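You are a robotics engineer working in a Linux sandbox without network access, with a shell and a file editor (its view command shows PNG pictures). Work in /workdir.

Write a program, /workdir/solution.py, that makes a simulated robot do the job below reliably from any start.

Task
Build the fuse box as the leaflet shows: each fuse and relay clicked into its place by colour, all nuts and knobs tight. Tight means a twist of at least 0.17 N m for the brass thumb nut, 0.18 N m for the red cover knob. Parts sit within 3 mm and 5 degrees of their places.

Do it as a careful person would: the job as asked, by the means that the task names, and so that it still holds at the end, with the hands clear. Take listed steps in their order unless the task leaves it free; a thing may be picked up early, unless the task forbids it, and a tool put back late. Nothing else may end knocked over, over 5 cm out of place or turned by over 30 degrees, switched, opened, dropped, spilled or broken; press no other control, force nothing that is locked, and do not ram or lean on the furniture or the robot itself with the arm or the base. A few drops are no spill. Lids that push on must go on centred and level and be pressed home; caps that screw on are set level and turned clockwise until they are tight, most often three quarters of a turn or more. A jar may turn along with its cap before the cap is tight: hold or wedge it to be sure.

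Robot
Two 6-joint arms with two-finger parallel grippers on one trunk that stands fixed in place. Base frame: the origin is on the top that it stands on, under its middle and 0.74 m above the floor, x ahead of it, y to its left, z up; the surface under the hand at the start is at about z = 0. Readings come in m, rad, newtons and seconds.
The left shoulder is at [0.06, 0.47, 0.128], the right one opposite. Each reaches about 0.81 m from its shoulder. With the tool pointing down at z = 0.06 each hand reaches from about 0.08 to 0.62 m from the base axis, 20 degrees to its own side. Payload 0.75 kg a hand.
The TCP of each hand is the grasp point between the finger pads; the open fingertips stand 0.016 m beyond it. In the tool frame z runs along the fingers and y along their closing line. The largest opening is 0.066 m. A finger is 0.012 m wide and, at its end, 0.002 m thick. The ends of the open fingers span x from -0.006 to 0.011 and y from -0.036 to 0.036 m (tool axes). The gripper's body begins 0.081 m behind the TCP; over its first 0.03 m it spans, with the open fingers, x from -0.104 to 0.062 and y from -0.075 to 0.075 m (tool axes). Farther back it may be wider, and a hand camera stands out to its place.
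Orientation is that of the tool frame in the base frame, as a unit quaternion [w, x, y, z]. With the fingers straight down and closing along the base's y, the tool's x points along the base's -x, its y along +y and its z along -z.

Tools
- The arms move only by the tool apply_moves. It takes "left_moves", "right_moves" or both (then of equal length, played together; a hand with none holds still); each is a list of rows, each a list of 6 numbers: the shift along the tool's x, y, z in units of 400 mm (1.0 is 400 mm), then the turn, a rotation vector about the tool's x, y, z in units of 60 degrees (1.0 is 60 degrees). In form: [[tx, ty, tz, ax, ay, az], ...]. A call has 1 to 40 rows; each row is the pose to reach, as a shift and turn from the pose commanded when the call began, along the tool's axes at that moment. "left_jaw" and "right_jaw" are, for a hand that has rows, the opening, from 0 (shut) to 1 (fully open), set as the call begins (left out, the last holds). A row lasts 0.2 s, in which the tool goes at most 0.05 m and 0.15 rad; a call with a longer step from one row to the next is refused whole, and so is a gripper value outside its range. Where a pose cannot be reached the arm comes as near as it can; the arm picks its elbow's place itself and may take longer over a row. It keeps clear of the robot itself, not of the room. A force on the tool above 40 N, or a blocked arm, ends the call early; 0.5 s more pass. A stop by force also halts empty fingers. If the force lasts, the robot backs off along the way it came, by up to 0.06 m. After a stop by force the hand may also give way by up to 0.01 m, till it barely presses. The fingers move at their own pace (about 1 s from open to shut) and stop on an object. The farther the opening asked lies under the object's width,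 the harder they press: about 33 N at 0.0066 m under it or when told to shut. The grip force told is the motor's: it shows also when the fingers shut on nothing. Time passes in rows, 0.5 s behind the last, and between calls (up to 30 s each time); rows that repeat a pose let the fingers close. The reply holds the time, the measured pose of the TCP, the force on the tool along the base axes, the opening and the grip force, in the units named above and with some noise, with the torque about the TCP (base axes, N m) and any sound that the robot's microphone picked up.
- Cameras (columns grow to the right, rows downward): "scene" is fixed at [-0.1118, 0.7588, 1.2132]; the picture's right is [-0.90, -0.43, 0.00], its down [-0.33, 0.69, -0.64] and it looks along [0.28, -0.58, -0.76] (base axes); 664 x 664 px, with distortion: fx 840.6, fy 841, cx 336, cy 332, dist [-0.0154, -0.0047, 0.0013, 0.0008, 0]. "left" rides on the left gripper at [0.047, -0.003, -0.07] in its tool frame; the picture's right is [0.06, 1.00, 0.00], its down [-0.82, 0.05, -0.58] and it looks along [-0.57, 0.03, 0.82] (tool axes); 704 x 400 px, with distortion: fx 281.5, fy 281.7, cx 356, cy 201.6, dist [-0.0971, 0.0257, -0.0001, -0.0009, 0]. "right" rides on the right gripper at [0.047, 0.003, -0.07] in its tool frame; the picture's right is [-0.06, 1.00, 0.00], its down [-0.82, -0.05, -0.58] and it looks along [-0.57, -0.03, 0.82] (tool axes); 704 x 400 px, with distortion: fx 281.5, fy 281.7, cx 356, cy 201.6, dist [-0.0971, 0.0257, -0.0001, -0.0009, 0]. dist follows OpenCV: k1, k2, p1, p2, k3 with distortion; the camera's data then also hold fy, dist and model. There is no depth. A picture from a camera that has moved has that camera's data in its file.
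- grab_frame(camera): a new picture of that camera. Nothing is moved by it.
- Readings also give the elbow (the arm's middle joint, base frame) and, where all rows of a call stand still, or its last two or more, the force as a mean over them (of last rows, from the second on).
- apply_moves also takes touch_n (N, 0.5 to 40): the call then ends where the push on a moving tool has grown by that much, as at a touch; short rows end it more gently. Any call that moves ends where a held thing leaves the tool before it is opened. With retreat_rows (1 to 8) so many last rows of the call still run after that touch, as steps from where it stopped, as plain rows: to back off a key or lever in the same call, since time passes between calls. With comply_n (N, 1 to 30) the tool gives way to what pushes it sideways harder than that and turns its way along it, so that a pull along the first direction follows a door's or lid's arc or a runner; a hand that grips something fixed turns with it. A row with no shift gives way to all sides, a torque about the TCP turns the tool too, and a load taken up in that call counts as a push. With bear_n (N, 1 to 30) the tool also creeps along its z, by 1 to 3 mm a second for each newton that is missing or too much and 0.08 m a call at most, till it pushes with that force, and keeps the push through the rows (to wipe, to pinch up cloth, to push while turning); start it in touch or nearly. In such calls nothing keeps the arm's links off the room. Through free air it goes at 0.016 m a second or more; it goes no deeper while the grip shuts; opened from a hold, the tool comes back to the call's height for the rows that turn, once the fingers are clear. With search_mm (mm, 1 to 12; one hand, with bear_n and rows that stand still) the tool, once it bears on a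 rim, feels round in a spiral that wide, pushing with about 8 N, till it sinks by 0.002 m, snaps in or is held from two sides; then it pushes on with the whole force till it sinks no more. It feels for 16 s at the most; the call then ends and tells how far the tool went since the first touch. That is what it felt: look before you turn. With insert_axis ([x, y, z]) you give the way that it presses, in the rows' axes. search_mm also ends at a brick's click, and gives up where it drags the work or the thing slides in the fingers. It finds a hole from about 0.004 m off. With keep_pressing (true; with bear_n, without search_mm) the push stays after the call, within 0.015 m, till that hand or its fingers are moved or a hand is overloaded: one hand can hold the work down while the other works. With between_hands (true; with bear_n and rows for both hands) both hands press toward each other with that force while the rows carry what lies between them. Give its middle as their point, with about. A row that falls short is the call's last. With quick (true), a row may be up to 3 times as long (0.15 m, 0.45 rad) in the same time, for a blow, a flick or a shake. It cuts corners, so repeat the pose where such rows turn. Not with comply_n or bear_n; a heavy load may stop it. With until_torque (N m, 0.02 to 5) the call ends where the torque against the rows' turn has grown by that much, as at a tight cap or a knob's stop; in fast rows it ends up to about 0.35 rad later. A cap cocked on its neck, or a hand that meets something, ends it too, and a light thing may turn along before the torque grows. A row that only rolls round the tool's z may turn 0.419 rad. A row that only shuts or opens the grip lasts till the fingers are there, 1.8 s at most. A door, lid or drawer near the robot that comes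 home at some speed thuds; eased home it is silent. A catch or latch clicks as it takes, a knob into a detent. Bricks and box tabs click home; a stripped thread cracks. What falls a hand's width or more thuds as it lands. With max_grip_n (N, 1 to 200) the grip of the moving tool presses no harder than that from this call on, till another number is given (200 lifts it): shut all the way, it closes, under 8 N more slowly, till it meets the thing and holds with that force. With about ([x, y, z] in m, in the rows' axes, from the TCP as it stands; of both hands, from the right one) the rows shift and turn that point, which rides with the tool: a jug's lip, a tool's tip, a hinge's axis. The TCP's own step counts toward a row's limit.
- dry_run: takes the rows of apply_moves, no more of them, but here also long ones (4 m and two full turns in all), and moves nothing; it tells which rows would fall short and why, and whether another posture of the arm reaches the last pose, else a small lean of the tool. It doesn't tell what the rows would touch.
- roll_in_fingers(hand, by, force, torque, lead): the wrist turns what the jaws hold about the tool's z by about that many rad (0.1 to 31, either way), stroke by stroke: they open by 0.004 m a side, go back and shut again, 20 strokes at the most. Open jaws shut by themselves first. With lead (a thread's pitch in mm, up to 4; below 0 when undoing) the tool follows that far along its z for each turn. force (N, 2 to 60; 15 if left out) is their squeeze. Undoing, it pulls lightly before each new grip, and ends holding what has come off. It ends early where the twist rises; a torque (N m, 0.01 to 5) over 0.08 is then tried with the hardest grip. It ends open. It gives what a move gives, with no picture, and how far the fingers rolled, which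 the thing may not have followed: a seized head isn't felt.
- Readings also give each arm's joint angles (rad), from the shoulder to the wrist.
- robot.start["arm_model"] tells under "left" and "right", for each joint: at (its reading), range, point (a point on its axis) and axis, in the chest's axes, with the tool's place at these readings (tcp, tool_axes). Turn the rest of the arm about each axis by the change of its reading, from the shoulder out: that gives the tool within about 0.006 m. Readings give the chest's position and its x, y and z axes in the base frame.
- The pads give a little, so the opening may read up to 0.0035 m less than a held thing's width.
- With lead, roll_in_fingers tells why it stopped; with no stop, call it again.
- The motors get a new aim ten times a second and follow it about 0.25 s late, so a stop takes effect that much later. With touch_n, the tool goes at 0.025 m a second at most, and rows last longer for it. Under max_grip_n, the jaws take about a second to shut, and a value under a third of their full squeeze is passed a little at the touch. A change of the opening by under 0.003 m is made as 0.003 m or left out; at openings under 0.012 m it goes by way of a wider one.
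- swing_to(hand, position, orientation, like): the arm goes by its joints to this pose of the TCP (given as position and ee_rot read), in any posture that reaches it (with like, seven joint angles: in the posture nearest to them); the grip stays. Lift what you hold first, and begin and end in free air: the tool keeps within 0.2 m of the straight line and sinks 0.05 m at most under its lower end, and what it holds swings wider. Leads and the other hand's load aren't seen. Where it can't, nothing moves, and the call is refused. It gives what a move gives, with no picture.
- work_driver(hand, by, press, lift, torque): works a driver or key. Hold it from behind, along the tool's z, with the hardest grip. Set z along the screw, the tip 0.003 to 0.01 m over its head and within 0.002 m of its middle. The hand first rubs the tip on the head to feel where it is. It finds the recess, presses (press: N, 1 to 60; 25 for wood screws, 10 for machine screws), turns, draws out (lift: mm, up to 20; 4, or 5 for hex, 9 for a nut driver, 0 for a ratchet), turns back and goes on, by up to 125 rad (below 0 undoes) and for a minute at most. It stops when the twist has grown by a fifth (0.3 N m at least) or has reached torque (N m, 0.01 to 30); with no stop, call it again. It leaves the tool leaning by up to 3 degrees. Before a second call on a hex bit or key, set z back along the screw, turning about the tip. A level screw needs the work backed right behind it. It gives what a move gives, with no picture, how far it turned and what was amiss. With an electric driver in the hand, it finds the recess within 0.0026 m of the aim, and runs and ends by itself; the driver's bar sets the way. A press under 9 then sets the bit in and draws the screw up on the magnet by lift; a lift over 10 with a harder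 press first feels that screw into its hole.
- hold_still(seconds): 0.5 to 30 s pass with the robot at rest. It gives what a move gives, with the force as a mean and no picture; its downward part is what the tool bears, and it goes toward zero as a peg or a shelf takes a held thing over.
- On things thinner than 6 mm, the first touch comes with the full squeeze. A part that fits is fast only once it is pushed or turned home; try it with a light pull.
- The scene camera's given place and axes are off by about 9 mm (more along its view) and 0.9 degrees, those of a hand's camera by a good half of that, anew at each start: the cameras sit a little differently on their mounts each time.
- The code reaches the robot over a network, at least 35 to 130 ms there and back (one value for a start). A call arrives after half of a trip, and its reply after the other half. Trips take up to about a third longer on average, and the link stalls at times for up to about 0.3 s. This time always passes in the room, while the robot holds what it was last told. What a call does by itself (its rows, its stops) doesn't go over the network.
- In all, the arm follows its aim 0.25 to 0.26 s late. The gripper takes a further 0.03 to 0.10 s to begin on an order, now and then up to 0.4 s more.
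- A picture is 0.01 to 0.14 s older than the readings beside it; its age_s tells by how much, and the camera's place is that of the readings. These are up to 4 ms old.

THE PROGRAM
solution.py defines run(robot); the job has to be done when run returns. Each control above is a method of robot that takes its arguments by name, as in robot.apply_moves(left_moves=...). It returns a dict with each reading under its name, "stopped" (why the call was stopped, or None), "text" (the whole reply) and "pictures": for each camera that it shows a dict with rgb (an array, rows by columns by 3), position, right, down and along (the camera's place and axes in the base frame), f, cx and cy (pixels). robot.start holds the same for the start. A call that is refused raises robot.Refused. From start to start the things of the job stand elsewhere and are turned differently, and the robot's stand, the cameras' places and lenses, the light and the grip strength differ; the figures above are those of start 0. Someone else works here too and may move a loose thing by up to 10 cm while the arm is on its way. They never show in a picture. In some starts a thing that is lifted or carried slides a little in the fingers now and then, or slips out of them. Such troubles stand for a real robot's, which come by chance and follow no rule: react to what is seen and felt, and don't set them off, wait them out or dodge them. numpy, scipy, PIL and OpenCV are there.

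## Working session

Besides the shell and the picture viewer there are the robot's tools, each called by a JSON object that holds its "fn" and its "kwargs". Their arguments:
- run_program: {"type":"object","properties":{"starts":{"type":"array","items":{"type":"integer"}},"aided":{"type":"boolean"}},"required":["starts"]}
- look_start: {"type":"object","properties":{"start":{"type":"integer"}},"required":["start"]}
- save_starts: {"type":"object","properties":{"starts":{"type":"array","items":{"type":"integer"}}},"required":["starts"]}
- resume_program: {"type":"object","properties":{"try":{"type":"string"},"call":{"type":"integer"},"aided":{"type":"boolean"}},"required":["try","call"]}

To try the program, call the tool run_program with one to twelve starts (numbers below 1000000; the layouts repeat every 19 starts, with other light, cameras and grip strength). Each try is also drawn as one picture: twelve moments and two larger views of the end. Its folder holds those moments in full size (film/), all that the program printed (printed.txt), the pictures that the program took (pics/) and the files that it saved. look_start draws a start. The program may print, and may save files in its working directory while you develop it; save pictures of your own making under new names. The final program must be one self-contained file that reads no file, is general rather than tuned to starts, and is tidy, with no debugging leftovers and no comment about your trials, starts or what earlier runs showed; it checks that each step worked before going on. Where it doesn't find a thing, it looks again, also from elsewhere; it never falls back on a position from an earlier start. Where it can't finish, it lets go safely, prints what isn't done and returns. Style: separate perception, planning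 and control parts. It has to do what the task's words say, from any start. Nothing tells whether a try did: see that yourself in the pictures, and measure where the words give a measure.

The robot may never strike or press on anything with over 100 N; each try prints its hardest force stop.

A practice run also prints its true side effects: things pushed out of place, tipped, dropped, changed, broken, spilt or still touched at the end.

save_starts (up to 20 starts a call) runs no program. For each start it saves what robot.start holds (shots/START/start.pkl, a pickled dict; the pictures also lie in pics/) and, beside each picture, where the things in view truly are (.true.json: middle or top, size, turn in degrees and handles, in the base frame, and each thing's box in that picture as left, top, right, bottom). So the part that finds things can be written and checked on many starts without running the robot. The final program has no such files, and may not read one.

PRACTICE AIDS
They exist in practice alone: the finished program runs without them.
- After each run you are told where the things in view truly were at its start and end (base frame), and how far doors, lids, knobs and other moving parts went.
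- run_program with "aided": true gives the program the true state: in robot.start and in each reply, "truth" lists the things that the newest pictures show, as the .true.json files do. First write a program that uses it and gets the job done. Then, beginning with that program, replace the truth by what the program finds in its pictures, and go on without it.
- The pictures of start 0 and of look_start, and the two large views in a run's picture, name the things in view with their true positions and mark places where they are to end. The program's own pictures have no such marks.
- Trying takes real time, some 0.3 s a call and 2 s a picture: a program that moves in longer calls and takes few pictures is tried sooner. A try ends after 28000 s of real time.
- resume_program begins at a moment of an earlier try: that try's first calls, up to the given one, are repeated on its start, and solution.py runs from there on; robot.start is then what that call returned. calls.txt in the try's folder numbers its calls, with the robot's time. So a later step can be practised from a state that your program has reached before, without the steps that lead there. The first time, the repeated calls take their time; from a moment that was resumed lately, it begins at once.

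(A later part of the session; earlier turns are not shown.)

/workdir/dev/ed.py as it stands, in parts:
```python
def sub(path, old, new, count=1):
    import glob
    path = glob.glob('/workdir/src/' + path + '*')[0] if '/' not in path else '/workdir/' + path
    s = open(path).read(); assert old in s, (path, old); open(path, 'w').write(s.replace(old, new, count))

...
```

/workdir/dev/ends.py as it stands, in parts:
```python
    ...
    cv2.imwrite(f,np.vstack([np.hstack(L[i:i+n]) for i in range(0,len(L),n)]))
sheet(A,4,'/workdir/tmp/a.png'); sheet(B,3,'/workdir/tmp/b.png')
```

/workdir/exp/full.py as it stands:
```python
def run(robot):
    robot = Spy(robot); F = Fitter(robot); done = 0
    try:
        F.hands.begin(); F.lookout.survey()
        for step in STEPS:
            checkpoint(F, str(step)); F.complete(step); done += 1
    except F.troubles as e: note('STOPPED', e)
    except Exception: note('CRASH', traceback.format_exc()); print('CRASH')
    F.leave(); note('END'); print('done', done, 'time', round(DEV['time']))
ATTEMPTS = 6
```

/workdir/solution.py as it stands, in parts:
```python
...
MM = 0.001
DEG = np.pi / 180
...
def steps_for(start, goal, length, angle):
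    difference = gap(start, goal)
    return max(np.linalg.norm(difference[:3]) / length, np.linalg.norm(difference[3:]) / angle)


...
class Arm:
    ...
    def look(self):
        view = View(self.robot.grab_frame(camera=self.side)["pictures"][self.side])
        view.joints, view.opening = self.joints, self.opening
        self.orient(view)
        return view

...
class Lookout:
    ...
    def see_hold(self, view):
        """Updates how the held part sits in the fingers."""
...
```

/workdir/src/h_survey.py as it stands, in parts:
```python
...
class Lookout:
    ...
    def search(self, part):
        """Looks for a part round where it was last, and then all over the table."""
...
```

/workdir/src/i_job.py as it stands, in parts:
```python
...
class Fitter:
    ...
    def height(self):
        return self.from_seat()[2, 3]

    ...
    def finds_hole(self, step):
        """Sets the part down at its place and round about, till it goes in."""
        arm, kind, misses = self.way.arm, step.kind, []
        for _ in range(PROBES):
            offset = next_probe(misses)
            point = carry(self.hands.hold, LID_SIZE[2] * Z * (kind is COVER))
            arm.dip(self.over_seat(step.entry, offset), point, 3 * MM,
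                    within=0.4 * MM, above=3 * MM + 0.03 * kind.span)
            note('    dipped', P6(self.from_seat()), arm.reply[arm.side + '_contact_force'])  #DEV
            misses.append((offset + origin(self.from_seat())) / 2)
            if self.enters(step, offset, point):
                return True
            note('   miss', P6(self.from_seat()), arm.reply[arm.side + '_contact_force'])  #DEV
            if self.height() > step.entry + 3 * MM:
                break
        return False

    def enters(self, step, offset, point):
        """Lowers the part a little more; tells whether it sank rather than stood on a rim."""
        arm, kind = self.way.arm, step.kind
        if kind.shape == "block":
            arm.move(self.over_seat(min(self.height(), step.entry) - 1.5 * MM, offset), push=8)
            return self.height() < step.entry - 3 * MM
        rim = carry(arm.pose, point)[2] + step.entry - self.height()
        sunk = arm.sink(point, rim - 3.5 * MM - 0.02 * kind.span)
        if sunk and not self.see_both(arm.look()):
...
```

```bash
cd /workdir; cat > dev/pp.py <<'EOF'
# pp.py cols scale x0,y0,x1,y1 run:k,k  (k-th picture taken, from 1)
import sys,glob,cv2,numpy as np
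cols,scale=int(sys.argv[1]),float(sys.argv[2]); x0,y0,x1,y1=map(int,sys.argv[3].split(',')); L=[]
for a in sys.argv[4:]:
    r,ks=a.split(':'); P=sorted(glob.glob(f'/workdir/runs/{r}/pics/*.png'),key=lambda n:int(n.split('/')[-1].split('_')[0]))[3:]
    for k in map(int,ks.split(',')):
        p=cv2.imread(P[k-1 if k>0 else k])[y0:y1,x0:x1]; p=(255*(p/255)**.7).astype(np.uint8); p=cv2.resize(p,None,fx=scale,fy=scale,interpolation=cv2.INTER_CUBIC)
        cv2.putText(p,f"{r.split('start')[-1]}:{k}",(5,20),0,.6,(0,255,255),2); L.append(p)
while len(L)%cols: L.append(L[0]*0)
cv2.imwrite('/workdir/tmp/a.png',np.vstack([np.hstack(L[i:i+cols]) for i in range(0,len(L),cols)]))
EOF
python3 dev/pp.py 2 2 170,40,540,300 027_start201:85,86 027_start202:86,87; sed -n '551,660p' runs/027_start201/calls.txt | awk '{printf "%s:%s ", $2, substr($4,1,1)}'
```

```text
1111.3:g 1112.4:s 1114.2:a 1115.5:a 1117.7:a 1118.5:s 1120.3:a 1121.7:a 1123.0:a 1124.4:a 1125.8:a 1127.2:a 1128.5:a 1129.9:a 1131.3:a 1132.6:a 1134.8:a 1135.6:s 1137.4:a 1138.9:a 1140.2:a 1141.6:a 1143.0:a 1144.3:a 1145.7:a 1147.1:a 1148.4:a 1149.8:a 1152.0:a 1152.8:s 1154.6:a 1155.9:a 1157.3:a 1158.7:a 1160.0:a 1161.4:a 1162.8:a 1164.2:a 1166.3:a 1167.1:s 1168.5:a 1169.9:a 1171.2:a 1173.4:a 1174.2:s 1176.2:a 1177.5:a 1179.0:a 1180.4:a 1181.7:a 1183.9:a 1184.7:s 1186.1:a 1187.4:a 1188.8:a 1191.0:a 1191.8:s 1193.5:a 1194.9:a 1196.3:a 1198.5:a 1199.2:s 1200.6:a 1202.0:a 1203.4:a 1204.7:a 1206.1:a 1207.5:a 1208.8:a 1210.2:a 1211.6:a 1213.8:a 1214.5:s 1215.9:a 1217.3:a 1218.7:a 1220.8:a 1221.6:s 1223.0:a 1224.3:a 1225.7:a 1227.9:a 1230.1:a 1230.8:s 1233.5:a 1233.5:g 1238.2:a 1238.5:g 1239.6:s 1241.4:a 1242.8:a 1244.1:a 1245.5:a 1247.7:a 1249.8:a 1252.0:a 1254.2:a 1256.3:a 1257.7:a 1258.9:a 1261.0:a 1261.8:s 1265.8:a 1265.9:g 1268.1:a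 1268.8:s 1271.0:a 1272.4:a 1273.5:a 1275.7:a 
```

View /workdir/tmp/a.png

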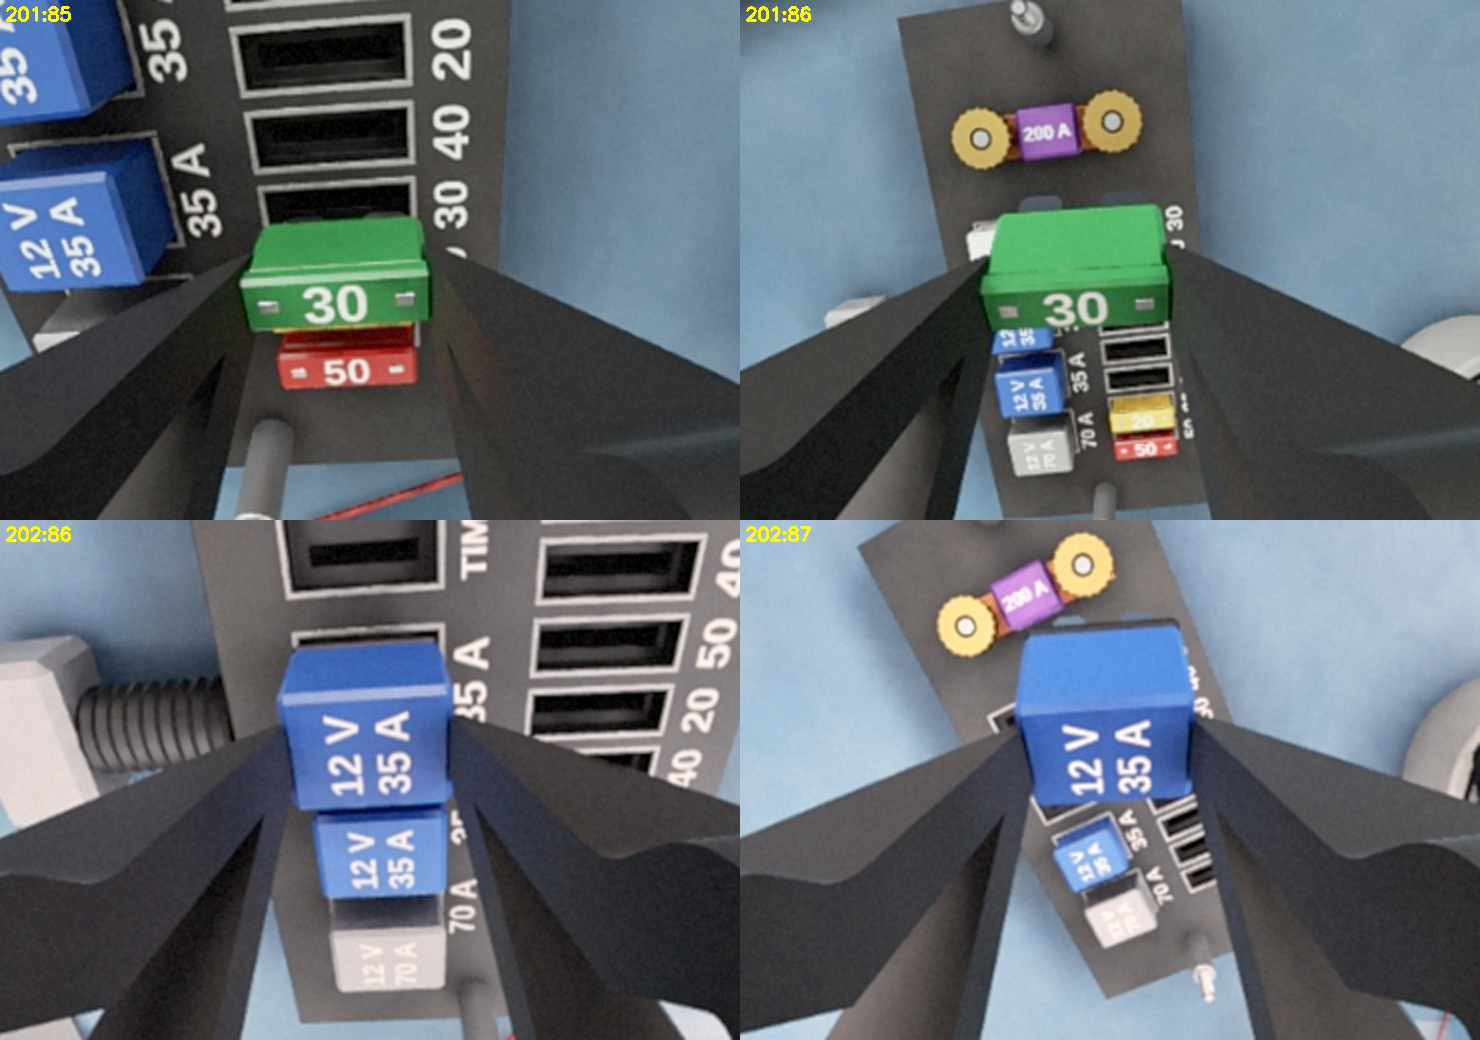

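```bash
cd /workdir; python3 dev/pp.py 3 0.8 0,0,704,400 027_start206:30,32,37 027_start208:34,36,41 027_start205:40,42,47
```

```text
(no output)
```

View /workdir/tmp/a.png

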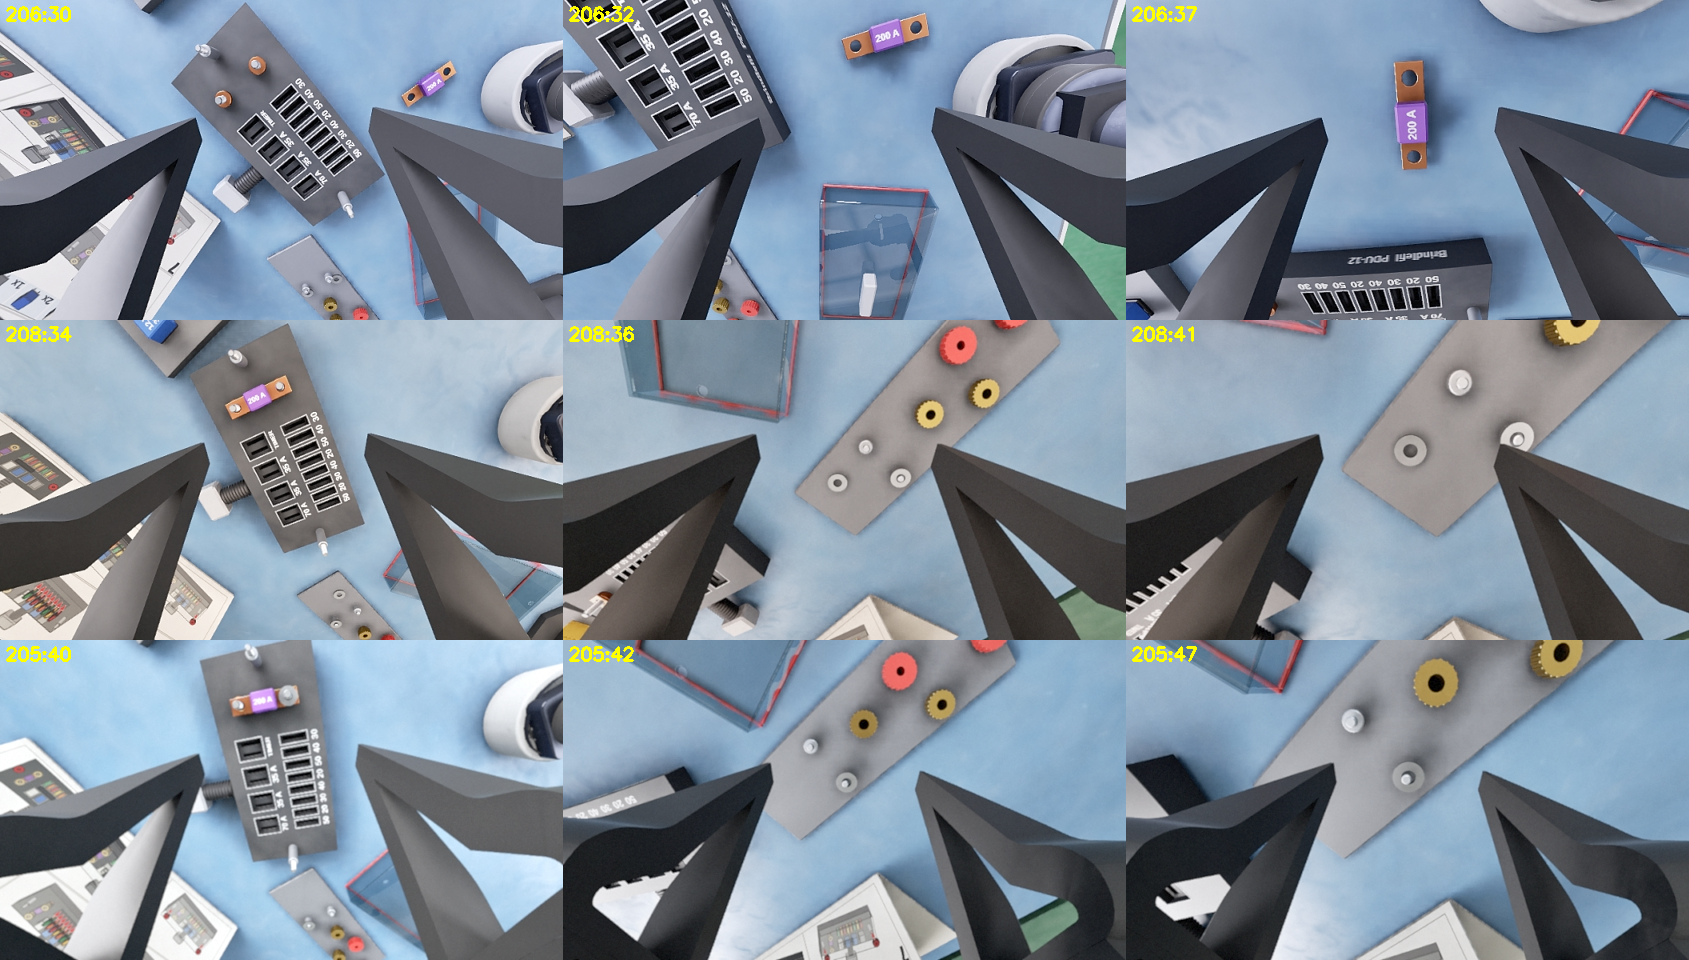

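```bash
cd /workdir; python3 - <<'EOF'
import glob,re,collections
C=collections.defaultdict(collections.Counter)
for r in sorted(glob.glob('runs/02[1-4]_start*/log.txt')):
    kind=None;n=0
    for l in open(r):
        m=re.search(r'CHECKPOINT \d+ part \d+ \((.*)\)',l)
        if m: kind=m.group(1); kind='main' if 'main' in kind else kind.split()[-1]; n=0
        if 'dipped' in l: n+=1
        if re.search(r'\]\s+in \[',l): C[kind][n]+=1; n=0
        if 'does not go in' in l: C[kind][-n]+=1; n=0
for k,c in C.items(): print(k,sorted(c.items()))
EOF
```

```text
fuse [(-11, 1), (-7, 1), (1, 205), (2, 4), (3, 1), (4, 2)]
relay [(1, 98), (2, 8), (3, 4)]
main [(1, 31), (2, 1)]
washer [(1, 55), (2, 1)]
nut [(1, 53)]
cover [(1, 21), (2, 5), (3, 2), (4, 3)]
knob [(-7, 5), (1, 51), (7, 1)]
```

```bash
cd /workdir; cat > dev/p23.py <<'EOF'
from ed import *
sub('i_', '''            if self.height() > step.entry + 3 * MM:
                break
        return False
''', '''            if self.height() > step.entry + 3 * MM:
                break
            if kind.shape == "block" and len(misses) == 3 and self.has_slid():
                break
        return False

    def has_slid(self):
        """Whether a new picture shows that the part has shifted in the fingers."""
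        hold = self.hands.hold
        self.lookout.see_hold(self.way.arm.look())
        return steps_for(hold, self.hands.hold, 2 * MM, 4 * DEG) > 1
''')
EOF
grep -q has_slid src/i_job.py || (cd dev; python3 p23.py); sed -i 's/^ATTEMPTS = 6$//' exp/full.py; dev/build.sh exp/full.py; grep -c has_slid solution.py
```

```text
2
```

{"fn": "run_program", "kwargs": {"starts": [212,213,214,215,216,217,218,219,220,221,222,223], "aided": true}}

```text
start 212: the program ran to its end; ended at 1941 s after 974 calls; force stops 0; side effects: none; picture: runs/028_start212/film.png
truly, at the start (base frame, m): fuse box body middle [0.33, -0.132, 0.039], turned -101.0 degrees; main fuse middle [0.385, 0.059, 0.014], turned -92.0 degrees; flat washer middle [0.358, 0.095, 0.007], turned -89.0 degrees; flat washer middle [0.397, 0.096, 0.007], turned -87.0 degrees; clear cover middle [0.197, 0.176, 0.026], turned -85.0 degrees; red blade fuse middle [0.225, -0.492, 0.022], turned -90.0 degrees; yellow blade fuse middle [0.225, -0.352, 0.022], turned -90.0 degrees; green blade fuse middle [0.225, -0.548, 0.022], turned -90.0 degrees; orange blade fuse middle [0.225, -0.408, 0.022], turned -90.0 degrees; yellow blade fuse middle [0.225, -0.436, 0.022], turned -90.0 degrees; red blade fuse middle [0.225, -0.38, 0.022], turned -90.0 degrees; orange blade fuse middle [0.225, -0.52, 0.022], turned -90.0 degrees; green blade fuse middle [0.225, -0.464, 0.022], turned -90.0 degrees; grey power relay middle [0.295, -0.479, 0.024], turned -90.0 degrees; blue power relay middle [0.295, -0.363, 0.024], turned -90.0 degrees; blue power relay middle [0.295, -0.537, 0.024], turned -90.0 degrees
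truly, at the end (base frame, m): fuse box body middle [0.304, -0.141, 0.039], turned -101.0 degrees; main fuse middle [0.256, -0.204, 0.041], turned -102.0 degrees; flat washer middle [0.281, -0.209, 0.04], turned -125.0 degrees; clear cover middle [0.271, -0.134, 0.056], turned -101.0 degrees; red blade fuse middle [0.247, -0.128, 0.03], turned -101.0 degrees; yellow blade fuse middle [0.258, -0.069, 0.03], turned -101.0 degrees; green blade fuse middle [0.241, -0.157, 0.03], turned -101.0 degrees; orange blade fuse middle [0.253, -0.098, 0.03], turned -101.0 degrees; yellow blade fuse middle [0.25, -0.113, 0.03], turned -101.0 degrees; red blade fuse middle [0.262, -0.054, 0.03], turned -101.0 degrees; orange blade fuse middle [0.244, -0.142, 0.03], turned -101.0 degrees; green blade fuse middle [0.256, -0.084, 0.03], turned -101.0 degrees; grey power relay middle [0.31, -0.069, 0.032], turned -101.0 degrees; blue power relay middle [0.304, -0.1, 0.032], turned -101.0 degrees; blue power relay middle [0.297, -0.131, 0.032], turned -101.0 degrees; white power relay middle [0.291, -0.163, 0.032], turned -101.0 degrees
part 2 (washer): stopped in row 6 (right hand): the held thing left the tool; the commanded pose is now the measured one
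done 20 time 1941

start 213: the program ran to its end; ended at 1885 s after 927 calls; force stops 0; side effects: none; picture: runs/028_start213/film.png
truly, at the start (base frame, m): fuse box body middle [0.199, -0.106, 0.039], turned -70.0 degrees; main fuse middle [0.381, 0.119, 0.014], turned -90.0 degrees; flat washer middle [0.358, 0.165, 0.016], turned -90.0 degrees; flat washer middle [0.402, 0.165, 0.016], turned -90.0 degrees; clear cover middle [0.127, 0.205, 0.026], turned -122.0 degrees; red blade fuse middle [0.225, -0.442, 0.022], turned -90.0 degrees; yellow blade fuse middle [0.225, -0.302, 0.022], turned -90.0 degrees; green blade fuse middle [0.225, -0.498, 0.022], turned -90.0 degrees; orange blade fuse middle [0.225, -0.358, 0.022], turned -90.0 degrees; yellow blade fuse middle [0.225, -0.386, 0.022], turned -90.0 degrees; red blade fuse middle [0.225, -0.33, 0.022], turned -90.0 degrees; orange blade fuse middle [0.225, -0.47, 0.022], turned -90.0 degrees; green blade fuse middle [0.225, -0.414, 0.022], turned -90.0 degrees; grey power relay middle [0.295, -0.429, 0.024], turned -90.0 degrees; blue power relay middle [0.295, -0.313, 0.024], turned -90.0 degrees; blue power relay middle [0.295, -0.487, 0.024], turned -90.0 degrees
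truly, at the end (base frame, m): fuse box body middle [0.196, -0.109, 0.039], turned -75.0 degrees; main fuse middle [0.182, -0.185, 0.041], turned -75.0 degrees; clear cover middle [0.164, -0.116, 0.056], turned -75.0 degrees; red blade fuse middle [0.14, -0.122, 0.03], turned -75.0 degrees; yellow blade fuse middle [0.125, -0.064, 0.03], turned -75.0 degrees; green blade fuse middle [0.148, -0.151, 0.03], turned -75.0 degrees; orange blade fuse middle [0.132, -0.093, 0.03], turned -75.0 degrees; yellow blade fuse middle [0.136, -0.107, 0.03], turned -75.0 degrees; red blade fuse middle [0.121, -0.049, 0.03], turned -75.0 degrees; orange blade fuse middle [0.144, -0.136, 0.03], turned -75.0 degrees; green blade fuse middle [0.128, -0.078, 0.03], turned -75.0 degrees; grey power relay middle [0.17, -0.041, 0.032], turned -75.0 degrees; blue power relay middle [0.178, -0.072, 0.032], turned -75.0 degrees; blue power relay middle [0.187, -0.102, 0.032], turned -75.0 degrees; white power relay middle [0.194, -0.133, 0.032], turned -75.0 degrees; brass thumb nut middle [0.206, -0.179, 0.048], turned -98.0 degrees
done 20 time 1884

start 214: the program ran to its end; ended at 1840 s after 941 calls; force stops 0; side effects: none; picture: runs/028_start214/film.png
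truly, at the start (base frame, m): fuse box body middle [0.22, -0.151, 0.039], turned -97.0 degrees; main fuse middle [0.378, 0.078, 0.014], turned -88.0 degrees; flat washer middle [0.349, 0.155, 0.007], turned -93.0 degrees; flat washer middle [0.414, 0.13, 0.007], turned -89.0 degrees; clear cover middle [0.192, 0.201, 0.026], turned -105.0 degrees; red blade fuse middle [0.225, -0.492, 0.022], turned -90.0 degrees; yellow blade fuse middle [0.225, -0.352, 0.022], turned -90.0 degrees; green blade fuse middle [0.225, -0.548, 0.022], turned -90.0 degrees; orange blade fuse middle [0.225, -0.408, 0.022], turned -90.0 degrees; yellow blade fuse middle [0.225, -0.436, 0.022], turned -90.0 degrees; red blade fuse middle [0.225, -0.38, 0.022], turned -90.0 degrees; orange blade fuse middle [0.225, -0.52, 0.022], turned -90.0 degrees; green blade fuse middle [0.225, -0.464, 0.022], turned -90.0 degrees; grey power relay middle [0.295, -0.479, 0.024], turned -90.0 degrees; blue power relay middle [0.295, -0.363, 0.024], turned -90.0 degrees; blue power relay middle [0.295, -0.537, 0.024], turned -90.0 degrees
truly, at the end (base frame, m): fuse box body middle [0.208, -0.159, 0.039], turned -100.0 degrees; main fuse middle [0.163, -0.223, 0.041], turned -100.0 degrees; flat washer middle [0.188, -0.227, 0.04], turned -111.0 degrees; flat washer middle [0.138, -0.219, 0.04], turned -122.0 degrees; clear cover middle [0.174, -0.153, 0.056], turned -100.0 degrees; red blade fuse middle [0.152, -0.147, 0.03], turned -100.0 degrees; yellow blade fuse middle [0.161, -0.088, 0.03], turned -100.0 degrees; green blade fuse middle [0.146, -0.177, 0.03], turned -100.0 degrees; orange blade fuse middle [0.157, -0.118, 0.03], turned -100.0 degrees; yellow blade fuse middle [0.154, -0.133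, 0.03], turned -100.0 degrees; red blade fuse middle [0.164, -0.073, 0.03], turned -100.0 degrees; orange blade fuse middle [0.149, -0.162, 0.03], turned -100.0 degrees; green blade fuse middle [0.159, -0.103, 0.03], turned -100.0 degrees; grey power relay middle [0.212, -0.086, 0.032], turned -100.0 degrees; blue power relay middle [0.207, -0.118, 0.032], turned -100.0 degrees; blue power relay middle [0.201, -0.149, 0.032], turned -100.0 degrees
done 20 time 1840

start 215: the program ran to its end; ended at 1924 s after 951 calls; force stops 0; side effects: none; picture: runs/028_start215/film.png
truly, at the start (base frame, m): fuse box body middle [0.327, -0.153, 0.039], turned -93.0 degrees; main fuse middle [0.38, 0.06, 0.014], turned -90.0 degrees; flat washer middle [0.36, 0.102, 0.012], turned -101.0 degrees; flat washer middle [0.412, 0.13, 0.007], turned -92.0 degrees; clear cover middle [0.195, 0.195, 0.026], turned -70.0 degrees; red blade fuse middle [0.225, -0.492, 0.022], turned -90.0 degrees; yellow blade fuse middle [0.225, -0.352, 0.022], turned -90.0 degrees; green blade fuse middle [0.225, -0.548, 0.022], turned -90.0 degrees; orange blade fuse middle [0.225, -0.408, 0.022], turned -90.0 degrees; yellow blade fuse middle [0.225, -0.436, 0.022], turned -90.0 degrees; red blade fuse middle [0.225, -0.38, 0.022], turned -90.0 degrees; orange blade fuse middle [0.225, -0.52, 0.022], turned -90.0 degrees; green blade fuse middle [0.225, -0.464, 0.022], turned -90.0 degrees; grey power relay middle [0.295, -0.479, 0.024], turned -90.0 degrees; blue power relay middle [0.295, -0.363, 0.024], turned -90.0 degrees; blue power relay middle [0.295, -0.537, 0.024], turned -90.0 degrees
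truly, at the end (base frame, m): fuse box body middle [0.315, -0.16, 0.039], turned -94.0 degrees; main fuse middle [0.277, -0.228, 0.041], turned -94.0 degrees; flat washer middle [0.302, -0.23, 0.04], turned -117.0 degrees; flat washer middle [0.251, -0.227, 0.04], turned -117.0 degrees; clear cover middle [0.281, -0.159, 0.056], turned -94.0 degrees; red blade fuse middle [0.257, -0.155, 0.03], turned -94.0 degrees; yellow blade fuse middle [0.261, -0.095, 0.03], turned -94.0 degrees; green blade fuse middle [0.255, -0.185, 0.03], turned -94.0 degrees; orange blade fuse middle [0.258, -0.125, 0.03], turned -94.0 degrees; yellow blade fuse middle [0.258, -0.14, 0.03], turned -94.0 degrees; red blade fuse middle [0.262, -0.08, 0.03], turned -94.0 degrees; orange blade fuse middle [0.256, -0.17, 0.03], turned -94.0 degrees; green blade fuse middle [0.26, -0.11, 0.03], turned -94.0 degrees; grey power relay middle [0.312, -0.088, 0.032], turned -94.0 degrees; blue power relay middle [0.309, -0.119, 0.032], turned -94.0 degrees; blue power relay middle [0.307, -0.151, 0.032], turned -94.0 degrees
done 20 time 1924

start 216: the program ran to its end; ended at 5878 s after 1981 calls; force stops 0; side effects: fb nut0 on the floor; picture: runs/028_start216/film.png
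truly, at the start (base frame, m): fuse box body middle [0.27, -0.063, 0.039], turned -90.0 degrees; main fuse middle [0.375, 0.171, 0.014], turned -87.0 degrees; flat washer middle [0.358, 0.215, 0.016], turned -90.0 degrees; flat washer middle [0.402, 0.215, 0.016], turned -90.0 degrees; clear cover middle [0.245, 0.252, 0.026], turned -86.0 degrees; red blade fuse middle [0.225, -0.392, 0.022], turned -90.0 degrees; yellow blade fuse middle [0.225, -0.252, 0.022], turned -90.0 degrees; green blade fuse middle [0.225, -0.448, 0.022], turned -90.0 degrees; orange blade fuse middle [0.225, -0.308, 0.022], turned -90.0 degrees; yellow blade fuse middle [0.225, -0.336, 0.022], turned -90.0 degrees; red blade fuse middle [0.225, -0.28, 0.022], turned -90.0 degrees; orange blade fuse middle [0.225, -0.42, 0.022], turned -90.0 degrees; green blade fuse middle [0.225, -0.364, 0.022], turned -90.0 degrees; grey power relay middle [0.295, -0.379, 0.024], turned -90.0 degrees; blue power relay middle [0.295, -0.263, 0.024], turned -90.0 degrees; blue power relay middle [0.295, -0.437, 0.024], turned -90.0 degrees
truly, at the end (base frame, m): fuse box body middle [0.265, -0.065, 0.039], turned -92.0 degrees; main fuse middle [0.23, -0.135, 0.041], turned -93.0 degrees; flat washer middle [0.204, -0.134, 0.04], turned -116.0 degrees; flat washer middle [0.254, -0.137, 0.04], turned -115.0 degrees; clear cover middle [0.202, 0.203, 0.026], turned -87.0 degrees; red blade fuse middle [0.225, -0.392, 0.022], turned -90.0 degrees; yellow blade fuse middle [0.225, -0.252, 0.022], turned -90.0 degrees; green blade fuse middle [0.225, -0.448, 0.022], turned -90.0 degrees; orange blade fuse middle [0.225, -0.308, 0.022], turned -90.0 degrees; yellow blade fuse middle [0.225, -0.336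, 0.022], turned -90.0 degrees; red blade fuse middle [0.225, -0.28, 0.022], turned -90.0 degrees; orange blade fuse middle [0.225, -0.42, 0.022], turned -90.0 degrees; green blade fuse middle [0.225, -0.364, 0.022], turned -90.0 degrees; grey power relay middle [0.295, -0.379, 0.024], turned -90.0 degrees; blue power relay middle [0.295, -0.263, 0.024], turned -90.0 degrees; blue power relay middle [0.295, -0.437, 0.024], turned -90.0 degrees
part 5 (brass nut): stopped in row 7 (left hand): the held thing left the tool; the commanded pose is now the measured one
part 5 (brass nut): the brass nut was not found
part 5 (brass nut): the brass nut was not found
part 5 (brass nut): the brass nut was not found
part 5 (brass nut): the brass nut was not found
part 5 (brass nut): the brass nut was not found
part 5 (brass nut): the brass nut was not found
part 5 (brass nut): the brass nut was not found
done 4 time 5878

start 217: the program ran to its end; ended at 1972 s after 995 calls; force stops 0; side effects: none; picture: runs/028_start217/film.png
truly, at the start (base frame, m): fuse box body middle [0.329, -0.138, 0.039], turned -77.0 degrees; main fuse middle [0.38, 0.06, 0.014], turned -90.0 degrees; flat washer middle [0.368, 0.098, 0.007], turned -80.0 degrees; flat washer middle [0.402, 0.115, 0.016], turned -90.0 degrees; clear cover middle [0.196, 0.165, 0.026], turned -99.0 degrees; red blade fuse middle [0.225, -0.492, 0.022], turned -90.0 degrees; yellow blade fuse middle [0.225, -0.352, 0.022], turned -90.0 degrees; green blade fuse middle [0.225, -0.548, 0.022], turned -90.0 degrees; orange blade fuse middle [0.225, -0.408, 0.022], turned -90.0 degrees; yellow blade fuse middle [0.225, -0.436, 0.022], turned -90.0 degrees; red blade fuse middle [0.225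, -0.38, 0.022], turned -90.0 degrees; orange blade fuse middle [0.225, -0.52, 0.022], turned -90.0 degrees; green blade fuse middle [0.225, -0.464, 0.022], turned -90.0 degrees; grey power relay middle [0.295, -0.479, 0.024], turned -90.0 degrees; blue power relay middle [0.295, -0.363, 0.024], turned -90.0 degrees; blue power relay middle [0.295, -0.537, 0.024], turned -90.0 degrees
truly, at the end (base frame, m): fuse box body middle [0.316, -0.147, 0.039], turned -80.0 degrees; main fuse middle [0.295, -0.222, 0.041], turned -81.0 degrees; flat washer middle [0.27, -0.227, 0.04], turned -148.0 degrees; flat washer middle [0.32, -0.219, 0.04], turned -104.0 degrees; clear cover middle [0.283, -0.153, 0.056], turned -80.0 degrees; red blade fuse middle [0.258, -0.155, 0.03], turned -80.0 degrees; yellow blade fuse middle [0.248, -0.096, 0.03], turned -80.0 degrees; green blade fuse middle [0.263, -0.185, 0.03], turned -80.0 degrees; orange blade fuse middle [0.253, -0.126, 0.03], turned -80.0 degrees; yellow blade fuse middle [0.256, -0.14, 0.03], turned -80.0 degrees; red blade fuse middle [0.246, -0.081, 0.03], turned -80.0 degrees; orange blade fuse middle [0.261, -0.17, 0.03], turned -80.0 degrees; green blade fuse middle [0.251, -0.111, 0.03], turned -80.0 degrees; grey power relay middle [0.296, -0.077, 0.032], turned -80.0 degrees; blue power relay middle [0.301, -0.109, 0.032], turned -80.0 degrees; blue power relay middle [0.306, -0.14, 0.032], turned -80.0 degrees
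part 2 (washer): stopped in row 4 (left hand): the held thing left the tool; the commanded pose is now the measured one
done 20 time 1972

start 218: the program ran to its end; ended at 1770 s after 822 calls; force stops 9, the hardest at 51 N; side effects: none; picture: runs/028_start218/film.png
truly, at the start (base frame, m): fuse box body middle [0.242, -0.075, 0.039], turned -80.0 degrees; main fuse middle [0.376, 0.168, 0.014], turned -88.0 degrees; flat washer middle [0.358, 0.215, 0.016], turned -90.0 degrees; flat washer middle [0.402, 0.215, 0.016], turned -90.0 degrees; clear cover middle [0.208, 0.225, 0.026], turned -84.0 degrees; red blade fuse middle [0.225, -0.392, 0.022], turned -90.0 degrees; yellow blade fuse middle [0.225, -0.252, 0.022], turned -90.0 degrees; green blade fuse middle [0.225, -0.448, 0.022], turned -90.0 degrees; orange blade fuse middle [0.225, -0.308, 0.022], turned -90.0 degrees; yellow blade fuse middle [0.225, -0.336, 0.022], turned -90.0 degrees; red blade fuse middle [0.225, -0.28, 0.022], turned -90.0 degrees; orange blade fuse middle [0.225, -0.42, 0.022], turned -90.0 degrees; green blade fuse middle [0.225, -0.364, 0.022], turned -90.0 degrees; grey power relay middle [0.295, -0.379, 0.024], turned -90.0 degrees; blue power relay middle [0.295, -0.263, 0.024], turned -90.0 degrees; blue power relay middle [0.295, -0.437, 0.024], turned -90.0 degrees
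truly, at the end (base frame, m): fuse box body middle [0.248, 0.223, 0.039], turned -56.0 degrees; main fuse middle [0.26, 0.146, 0.041], turned -56.0 degrees; clear cover middle [0.228, 0.207, 0.065], turned -60.0 degrees; red blade fuse middle [0.199, 0.192, 0.03], turned -56.0 degrees; yellow blade fuse middle [0.165, 0.241, 0.03], turned -56.0 degrees; green blade fuse middle [0.216, 0.167, 0.03], turned -56.0 degrees; orange blade fuse middle [0.182, 0.217, 0.03], turned -56.0 degrees; yellow blade fuse middle [0.191, 0.204, 0.03], turned -56.0 degrees; red blade fuse middle [0.157, 0.254, 0.03], turned -56.0 degrees; orange blade fuse middle [0.207, 0.179, 0.03], turned -56.0 degrees; green blade fuse middle [0.174, 0.229, 0.03], turned -56.0 degrees; grey power relay middle [0.201, 0.278, 0.032], turned -56.0 degrees; blue power relay middle [0.219, 0.252, 0.032], turned -56.0 degrees; blue power relay middle [0.237, 0.225, 0.032], turned -56.0 degrees; white power relay middle [0.255, 0.198, 0.032], turned -56.0 degrees; brass thumb nut middle [0.239, 0.131, 0.048], turned 134.0 degrees
part 4 (brass nut): the brass nut is not where it was
part 18 (cover): stopped in row 17 (left hand): the force on the tool passed its limit at 40 N (the readings are from after the stop); the commanded pose is now the measured one
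part 18 (cover): it does not show in the fingers
part 18 (cover): stopped in row 16 (left hand): the force on the tool passed its limit at 41 N (the readings are from after the stop); the commanded pose is now the measured one
part 18 (cover): stopped in row 16 (left hand): the force on the tool passed its limit at 48 N (the readings are from after the stop); the commanded pose is now the measured one
part 18 (cover): stopped in row 16 (left hand): the force on the tool passed its limit at 44 N (the readings are from after the stop); the commanded pose is now the measured one
part 18 (cover): stopped in row 17 (left hand): the force on the tool passed its limit at 48 N (the readings are from after the stop); the commanded pose is now the measured one
part 18 (cover): stopped in row 17 (left hand): the force on the tool passed its limit at 48 N (the readings are from after the stop); the commanded pose is now the measured one
part 18 (cover): stopped in row 16 (left hand): the force on the tool passed its limit at 51 N (the readings are from after the stop); the commanded pose is now the measured one
done 17 time 1770

start 219: the program ran to its end; ended at 1866 s after 942 calls; force stops 0; side effects: none; picture: runs/028_start219/film.png
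truly, at the start (base frame, m): fuse box body middle [0.261, -0.068, 0.039], turned -80.0 degrees; main fuse middle [0.381, 0.172, 0.014], turned -79.0 degrees; flat washer middle [0.358, 0.215, 0.016], turned -90.0 degrees; flat washer middle [0.402, 0.215, 0.016], turned -90.0 degrees; clear cover middle [0.234, 0.228, 0.026], turned -103.0 degrees; red blade fuse middle [0.225, -0.392, 0.022], turned -90.0 degrees; yellow blade fuse middle [0.225, -0.252, 0.022], turned -90.0 degrees; green blade fuse middle [0.225, -0.448, 0.022], turned -90.0 degrees; orange blade fuse middle [0.225, -0.308, 0.022], turned -90.0 degrees; yellow blade fuse middle [0.225, -0.336, 0.022], turned -90.0 degrees; red blade fuse middle [0.225, -0.28, 0.022], turned -90.0 degrees; orange blade fuse middle [0.225, -0.42, 0.022], turned -90.0 degrees; green blade fuse middle [0.225, -0.364, 0.022], turned -90.0 degrees; grey power relay middle [0.295, -0.379, 0.024], turned -90.0 degrees; blue power relay middle [0.295, -0.263, 0.024], turned -90.0 degrees; blue power relay middle [0.295, -0.437, 0.024], turned -90.0 degrees
truly, at the end (base frame, m): fuse box body middle [0.25, -0.072, 0.039], turned -86.0 degrees; main fuse middle [0.221, -0.144, 0.041], turned -86.0 degrees; clear cover middle [0.216, -0.075, 0.056], turned -86.0 degrees; red blade fuse middle [0.192, -0.074, 0.03], turned -86.0 degrees; yellow blade fuse middle [0.187, -0.014, 0.03], turned -86.0 degrees; green blade fuse middle [0.194, -0.104, 0.03], turned -86.0 degrees; orange blade fuse middle [0.189, -0.044, 0.03], turned -86.0 degrees; yellow blade fuse middle [0.19, -0.059, 0.03], turned -86.0 degrees; red blade fuse middle [0.186, 0.001, 0.03], turned -86.0 degrees; orange blade fuse middle [0.192, -0.089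, 0.03], turned -86.0 degrees; green blade fuse middle [0.189, -0.029, 0.03], turned -86.0 degrees; grey power relay middle [0.236, 0.0, 0.032], turned -86.0 degrees; blue power relay middle [0.238, -0.032, 0.032], turned -86.0 degrees; blue power relay middle [0.241, -0.064, 0.032], turned -86.0 degrees; white power relay middle [0.243, -0.096, 0.032], turned -86.0 degrees; brass thumb nut middle [0.196, -0.147, 0.048], turned -57.0 degrees
part 4 (brass nut): the fingers missed the brass nut
done 20 time 1866

start 220: the program ran to its end; ended at 1857 s after 942 calls; force stops 0; side effects: none; picture: runs/028_start220/film.png
truly, at the start (base frame, m): fuse box body middle [0.213, -0.14, 0.039], turned -102.0 degrees; main fuse middle [0.375, 0.079, 0.014], turned -88.0 degrees; flat washer middle [0.354, 0.127, 0.012], turned -98.0 degrees; flat washer middle [0.402, 0.115, 0.016], turned -90.0 degrees; clear cover middle [0.152, 0.156, 0.026], turned -82.0 degrees; red blade fuse middle [0.225, -0.492, 0.022], turned -90.0 degrees; yellow blade fuse middle [0.225, -0.352, 0.022], turned -90.0 degrees; green blade fuse middle [0.225, -0.548, 0.022], turned -90.0 degrees; orange blade fuse middle [0.225, -0.408, 0.022], turned -90.0 degrees; yellow blade fuse middle [0.225, -0.436, 0.022], turned -90.0 degrees; red blade fuse middle [0.225, -0.38, 0.022], turned -90.0 degrees; orange blade fuse middle [0.225, -0.52, 0.022], turned -90.0 degrees; green blade fuse middle [0.225, -0.464, 0.022], turned -90.0 degrees; grey power relay middle [0.295, -0.479, 0.024], turned -90.0 degrees; blue power relay middle [0.295, -0.363, 0.024], turned -90.0 degrees; blue power relay middle [0.295, -0.537, 0.024], turned -90.0 degrees
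truly, at the end (base frame, m): fuse box body middle [0.199, -0.151, 0.039], turned -105.0 degrees; main fuse middle [0.148, -0.209, 0.041], turned -106.0 degrees; clear cover middle [0.167, -0.141, 0.056], turned -105.0 degrees; red blade fuse middle [0.144, -0.133, 0.03], turned -105.0 degrees; yellow blade fuse middle [0.16, -0.075, 0.03], turned -105.0 degrees; green blade fuse middle [0.136, -0.162, 0.03], turned -105.0 degrees; orange blade fuse middle [0.152, -0.104, 0.03], turned -105.0 degrees; yellow blade fuse middle [0.148, -0.119, 0.03], turned -105.0 degrees; red blade fuse middle [0.164, -0.061, 0.03], turned -105.0 degrees; orange blade fuse middle [0.14, -0.148, 0.03], turned -105.0 degrees; green blade fuse middle [0.156, -0.09, 0.03], turned -105.0 degrees; grey power relay middle [0.211, -0.079, 0.032], turned -105.0 degrees; blue power relay middle [0.203, -0.109, 0.032], turned -105.0 degrees; blue power relay middle [0.194, -0.14, 0.033], turned -105.0 degrees; white power relay middle [0.185, -0.171, 0.032], turned -105.0 degrees; brass thumb nut middle [0.123, -0.203, 0.048], turned -82.0 degrees
done 20 time 1857

start 221: the program ran to its end; ended at 1756 s after 885 calls; force stops 0; side effects: none; picture: runs/028_start221/film.png
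truly, at the start (base frame, m): fuse box body middle [0.23, -0.068, 0.039], turned -81.0 degrees; main fuse middle [0.385, 0.123, 0.014], turned -100.0 degrees; flat washer middle [0.358, 0.165, 0.016], turned -90.0 degrees; flat washer middle [0.402, 0.165, 0.016], turned -90.0 degrees; clear cover middle [0.137, 0.225, 0.026], turned -111.0 degrees; red blade fuse middle [0.225, -0.442, 0.022], turned -90.0 degrees; yellow blade fuse middle [0.225, -0.302, 0.022], turned -90.0 degrees; green blade fuse middle [0.225, -0.498, 0.022], turned -90.0 degrees; orange blade fuse middle [0.225, -0.358, 0.022], turned -90.0 degrees; yellow blade fuse middle [0.225, -0.386, 0.022], turned -90.0 degrees; red blade fuse middle [0.225, -0.33, 0.022], turned -90.0 degrees; orange blade fuse middle [0.225, -0.47, 0.022], turned -90.0 degrees; green blade fuse middle [0.225, -0.414, 0.022], turned -90.0 degrees; grey power relay middle [0.295, -0.429, 0.024], turned -90.0 degrees; blue power relay middle [0.295, -0.313, 0.024], turned -90.0 degrees; blue power relay middle [0.295, -0.487, 0.024], turned -90.0 degrees
truly, at the end (base frame, m): fuse box body middle [0.22, -0.077, 0.039], turned -85.0 degrees; main fuse middle [0.194, -0.151, 0.041], turned -86.0 degrees; clear cover middle [0.187, -0.079, 0.056], turned -85.0 degrees; red blade fuse middle [0.162, -0.08, 0.03], turned -85.0 degrees; yellow blade fuse middle [0.157, -0.02, 0.03], turned -85.0 degrees; green blade fuse middle [0.165, -0.11, 0.03], turned -85.0 degrees; orange blade fuse middle [0.159, -0.05, 0.03], turned -85.0 degrees; yellow blade fuse middle [0.16, -0.065, 0.03], turned -85.0 degrees; red blade fuse middle [0.155, -0.006, 0.03], turned -85.0 degrees; orange blade fuse middle [0.163, -0.095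, 0.03], turned -85.0 degrees; green blade fuse middle [0.158, -0.035, 0.03], turned -85.0 degrees; grey power relay middle [0.205, -0.006, 0.032], turned -85.0 degrees; blue power relay middle [0.208, -0.037, 0.032], turned -85.0 degrees; blue power relay middle [0.211, -0.069, 0.032], turned -85.0 degrees; white power relay middle [0.214, -0.101, 0.032], turned -85.0 degrees; brass thumb nut middle [0.218, -0.148, 0.048], turned -113.0 degrees
done 20 time 1756

start 222: the program ran to its end; ended at 1967 s after 988 calls; force stops 0; side effects: none; picture: runs/028_start222/film.png
truly, at the start (base frame, m): fuse box body middle [0.329, -0.042, 0.039], turned -94.0 degrees; main fuse middle [0.383, 0.173, 0.014], turned -97.0 degrees; flat washer middle [0.358, 0.215, 0.016], turned -90.0 degrees; flat washer middle [0.402, 0.215, 0.016], turned -90.0 degrees; clear cover middle [0.217, 0.257, 0.026], turned -79.0 degrees; red blade fuse middle [0.225, -0.392, 0.022], turned -90.0 degrees; yellow blade fuse middle [0.225, -0.252, 0.022], turned -90.0 degrees; green blade fuse middle [0.225, -0.448, 0.022], turned -90.0 degrees; orange blade fuse middle [0.225, -0.308, 0.022], turned -90.0 degrees; yellow blade fuse middle [0.225, -0.336, 0.022], turned -90.0 degrees; red blade fuse middle [0.225, -0.28, 0.022], turned -90.0 degrees; orange blade fuse middle [0.225, -0.42, 0.022], turned -90.0 degrees; green blade fuse middle [0.225, -0.364, 0.022], turned -90.0 degrees; grey power relay middle [0.295, -0.379, 0.024], turned -90.0 degrees; blue power relay middle [0.295, -0.263, 0.024], turned -90.0 degrees; blue power relay middle [0.295, -0.437, 0.024], turned -90.0 degrees
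truly, at the end (base frame, m): fuse box body middle [0.312, -0.049, 0.039], turned -100.0 degrees; main fuse middle [0.266, -0.113, 0.041], turned -101.0 degrees; flat washer middle [0.24, -0.109, 0.04], turned -123.0 degrees; clear cover middle [0.279, -0.044, 0.056], turned -100.0 degrees; red blade fuse middle [0.255, -0.037, 0.03], turned -100.0 degrees; yellow blade fuse middle [0.265, 0.022, 0.03], turned -100.0 degrees; green blade fuse middle [0.25, -0.067, 0.03], turned -100.0 degrees; orange blade fuse middle [0.26, -0.008, 0.03], turned -100.0 degrees; yellow blade fuse middle [0.258, -0.022, 0.03], turned -100.0 degrees; red blade fuse middle [0.268, 0.037, 0.03], turned -100.0 degrees; orange blade fuse middle [0.252, -0.052, 0.03], turned -100.0 degrees; green blade fuse middle [0.263, 0.007, 0.03], turned -100.0 degrees; grey power relay middle [0.316, 0.023, 0.032], turned -100.0 degrees; blue power relay middle [0.311, -0.008, 0.032], turned -100.0 degrees; blue power relay middle [0.305, -0.04, 0.033], turned -100.0 degrees; white power relay middle [0.3, -0.071, 0.032], turned -100.0 degrees
part 4 (brass nut): stopped in row 5 (left hand): the held thing left the tool; the commanded pose is now the measured one
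part 13 (orange fuse): stopped in row 5 (right hand): the held thing left the tool; the commanded pose is now the measured one
part 20 (red knob): the red knob is not where it was
done 20 time 1967

start 223: the program ran to its end; ended at 1855 s after 946 calls; force stops 0; side effects: none; picture: runs/028_start223/film.png
truly, at the start (base frame, m): fuse box body middle [0.247, -0.135, 0.039], turned -75.0 degrees; main fuse middle [0.38, 0.069, 0.014], turned -97.0 degrees; flat washer middle [0.358, 0.115, 0.016], turned -90.0 degrees; flat washer middle [0.402, 0.115, 0.016], turned -90.0 degrees; clear cover middle [0.174, 0.167, 0.026], turned -102.0 degrees; red blade fuse middle [0.225, -0.492, 0.022], turned -90.0 degrees; yellow blade fuse middle [0.225, -0.352, 0.022], turned -90.0 degrees; green blade fuse middle [0.225, -0.548, 0.022], turned -90.0 degrees; orange blade fuse middle [0.225, -0.408, 0.022], turned -90.0 degrees; yellow blade fuse middle [0.225, -0.436, 0.022], turned -90.0 degrees; red blade fuse middle [0.225, -0.38, 0.022], turned -90.0 degrees; orange blade fuse middle [0.225, -0.52, 0.022], turned -90.0 degrees; green blade fuse middle [0.225, -0.464, 0.022], turned -90.0 degrees; grey power relay middle [0.295, -0.479, 0.024], turned -90.0 degrees; blue power relay middle [0.295, -0.363, 0.024], turned -90.0 degrees; blue power relay middle [0.295, -0.537, 0.024], turned -90.0 degrees
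truly, at the end (base frame, m): fuse box body middle [0.236, -0.14, 0.039], turned -82.0 degrees; main fuse middle [0.213, -0.214, 0.041], turned -82.0 degrees; clear cover middle [0.203, -0.145, 0.056], turned -82.0 degrees; red blade fuse middle [0.178, -0.146, 0.03], turned -82.0 degrees; yellow blade fuse middle [0.169, -0.087, 0.03], turned -82.0 degrees; green blade fuse middle [0.182, -0.176, 0.03], turned -82.0 degrees; orange blade fuse middle [0.174, -0.116, 0.031], turned -82.0 degrees; yellow blade fuse middle [0.176, -0.131, 0.03], turned -82.0 degrees; red blade fuse middle [0.168, -0.072, 0.03], turned -82.0 degrees; orange blade fuse middle [0.18, -0.161, 0.03], turned -82.0 degrees; green blade fuse middle [0.172, -0.101, 0.03], turned -82.0 degrees; grey power relay middle [0.218, -0.069, 0.032], turned -82.0 degrees; blue power relay middle [0.222, -0.101, 0.032], turned -82.0 degrees; blue power relay middle [0.227, -0.132, 0.033], turned -82.0 degrees; white power relay middle [0.231, -0.164, 0.032], turned -82.0 degrees; brass thumb nut middle [0.238, -0.211, 0.048], turned -87.0 degrees
part 1 (main fuse): the main fuse is not where it was
done 20 time 1855
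```

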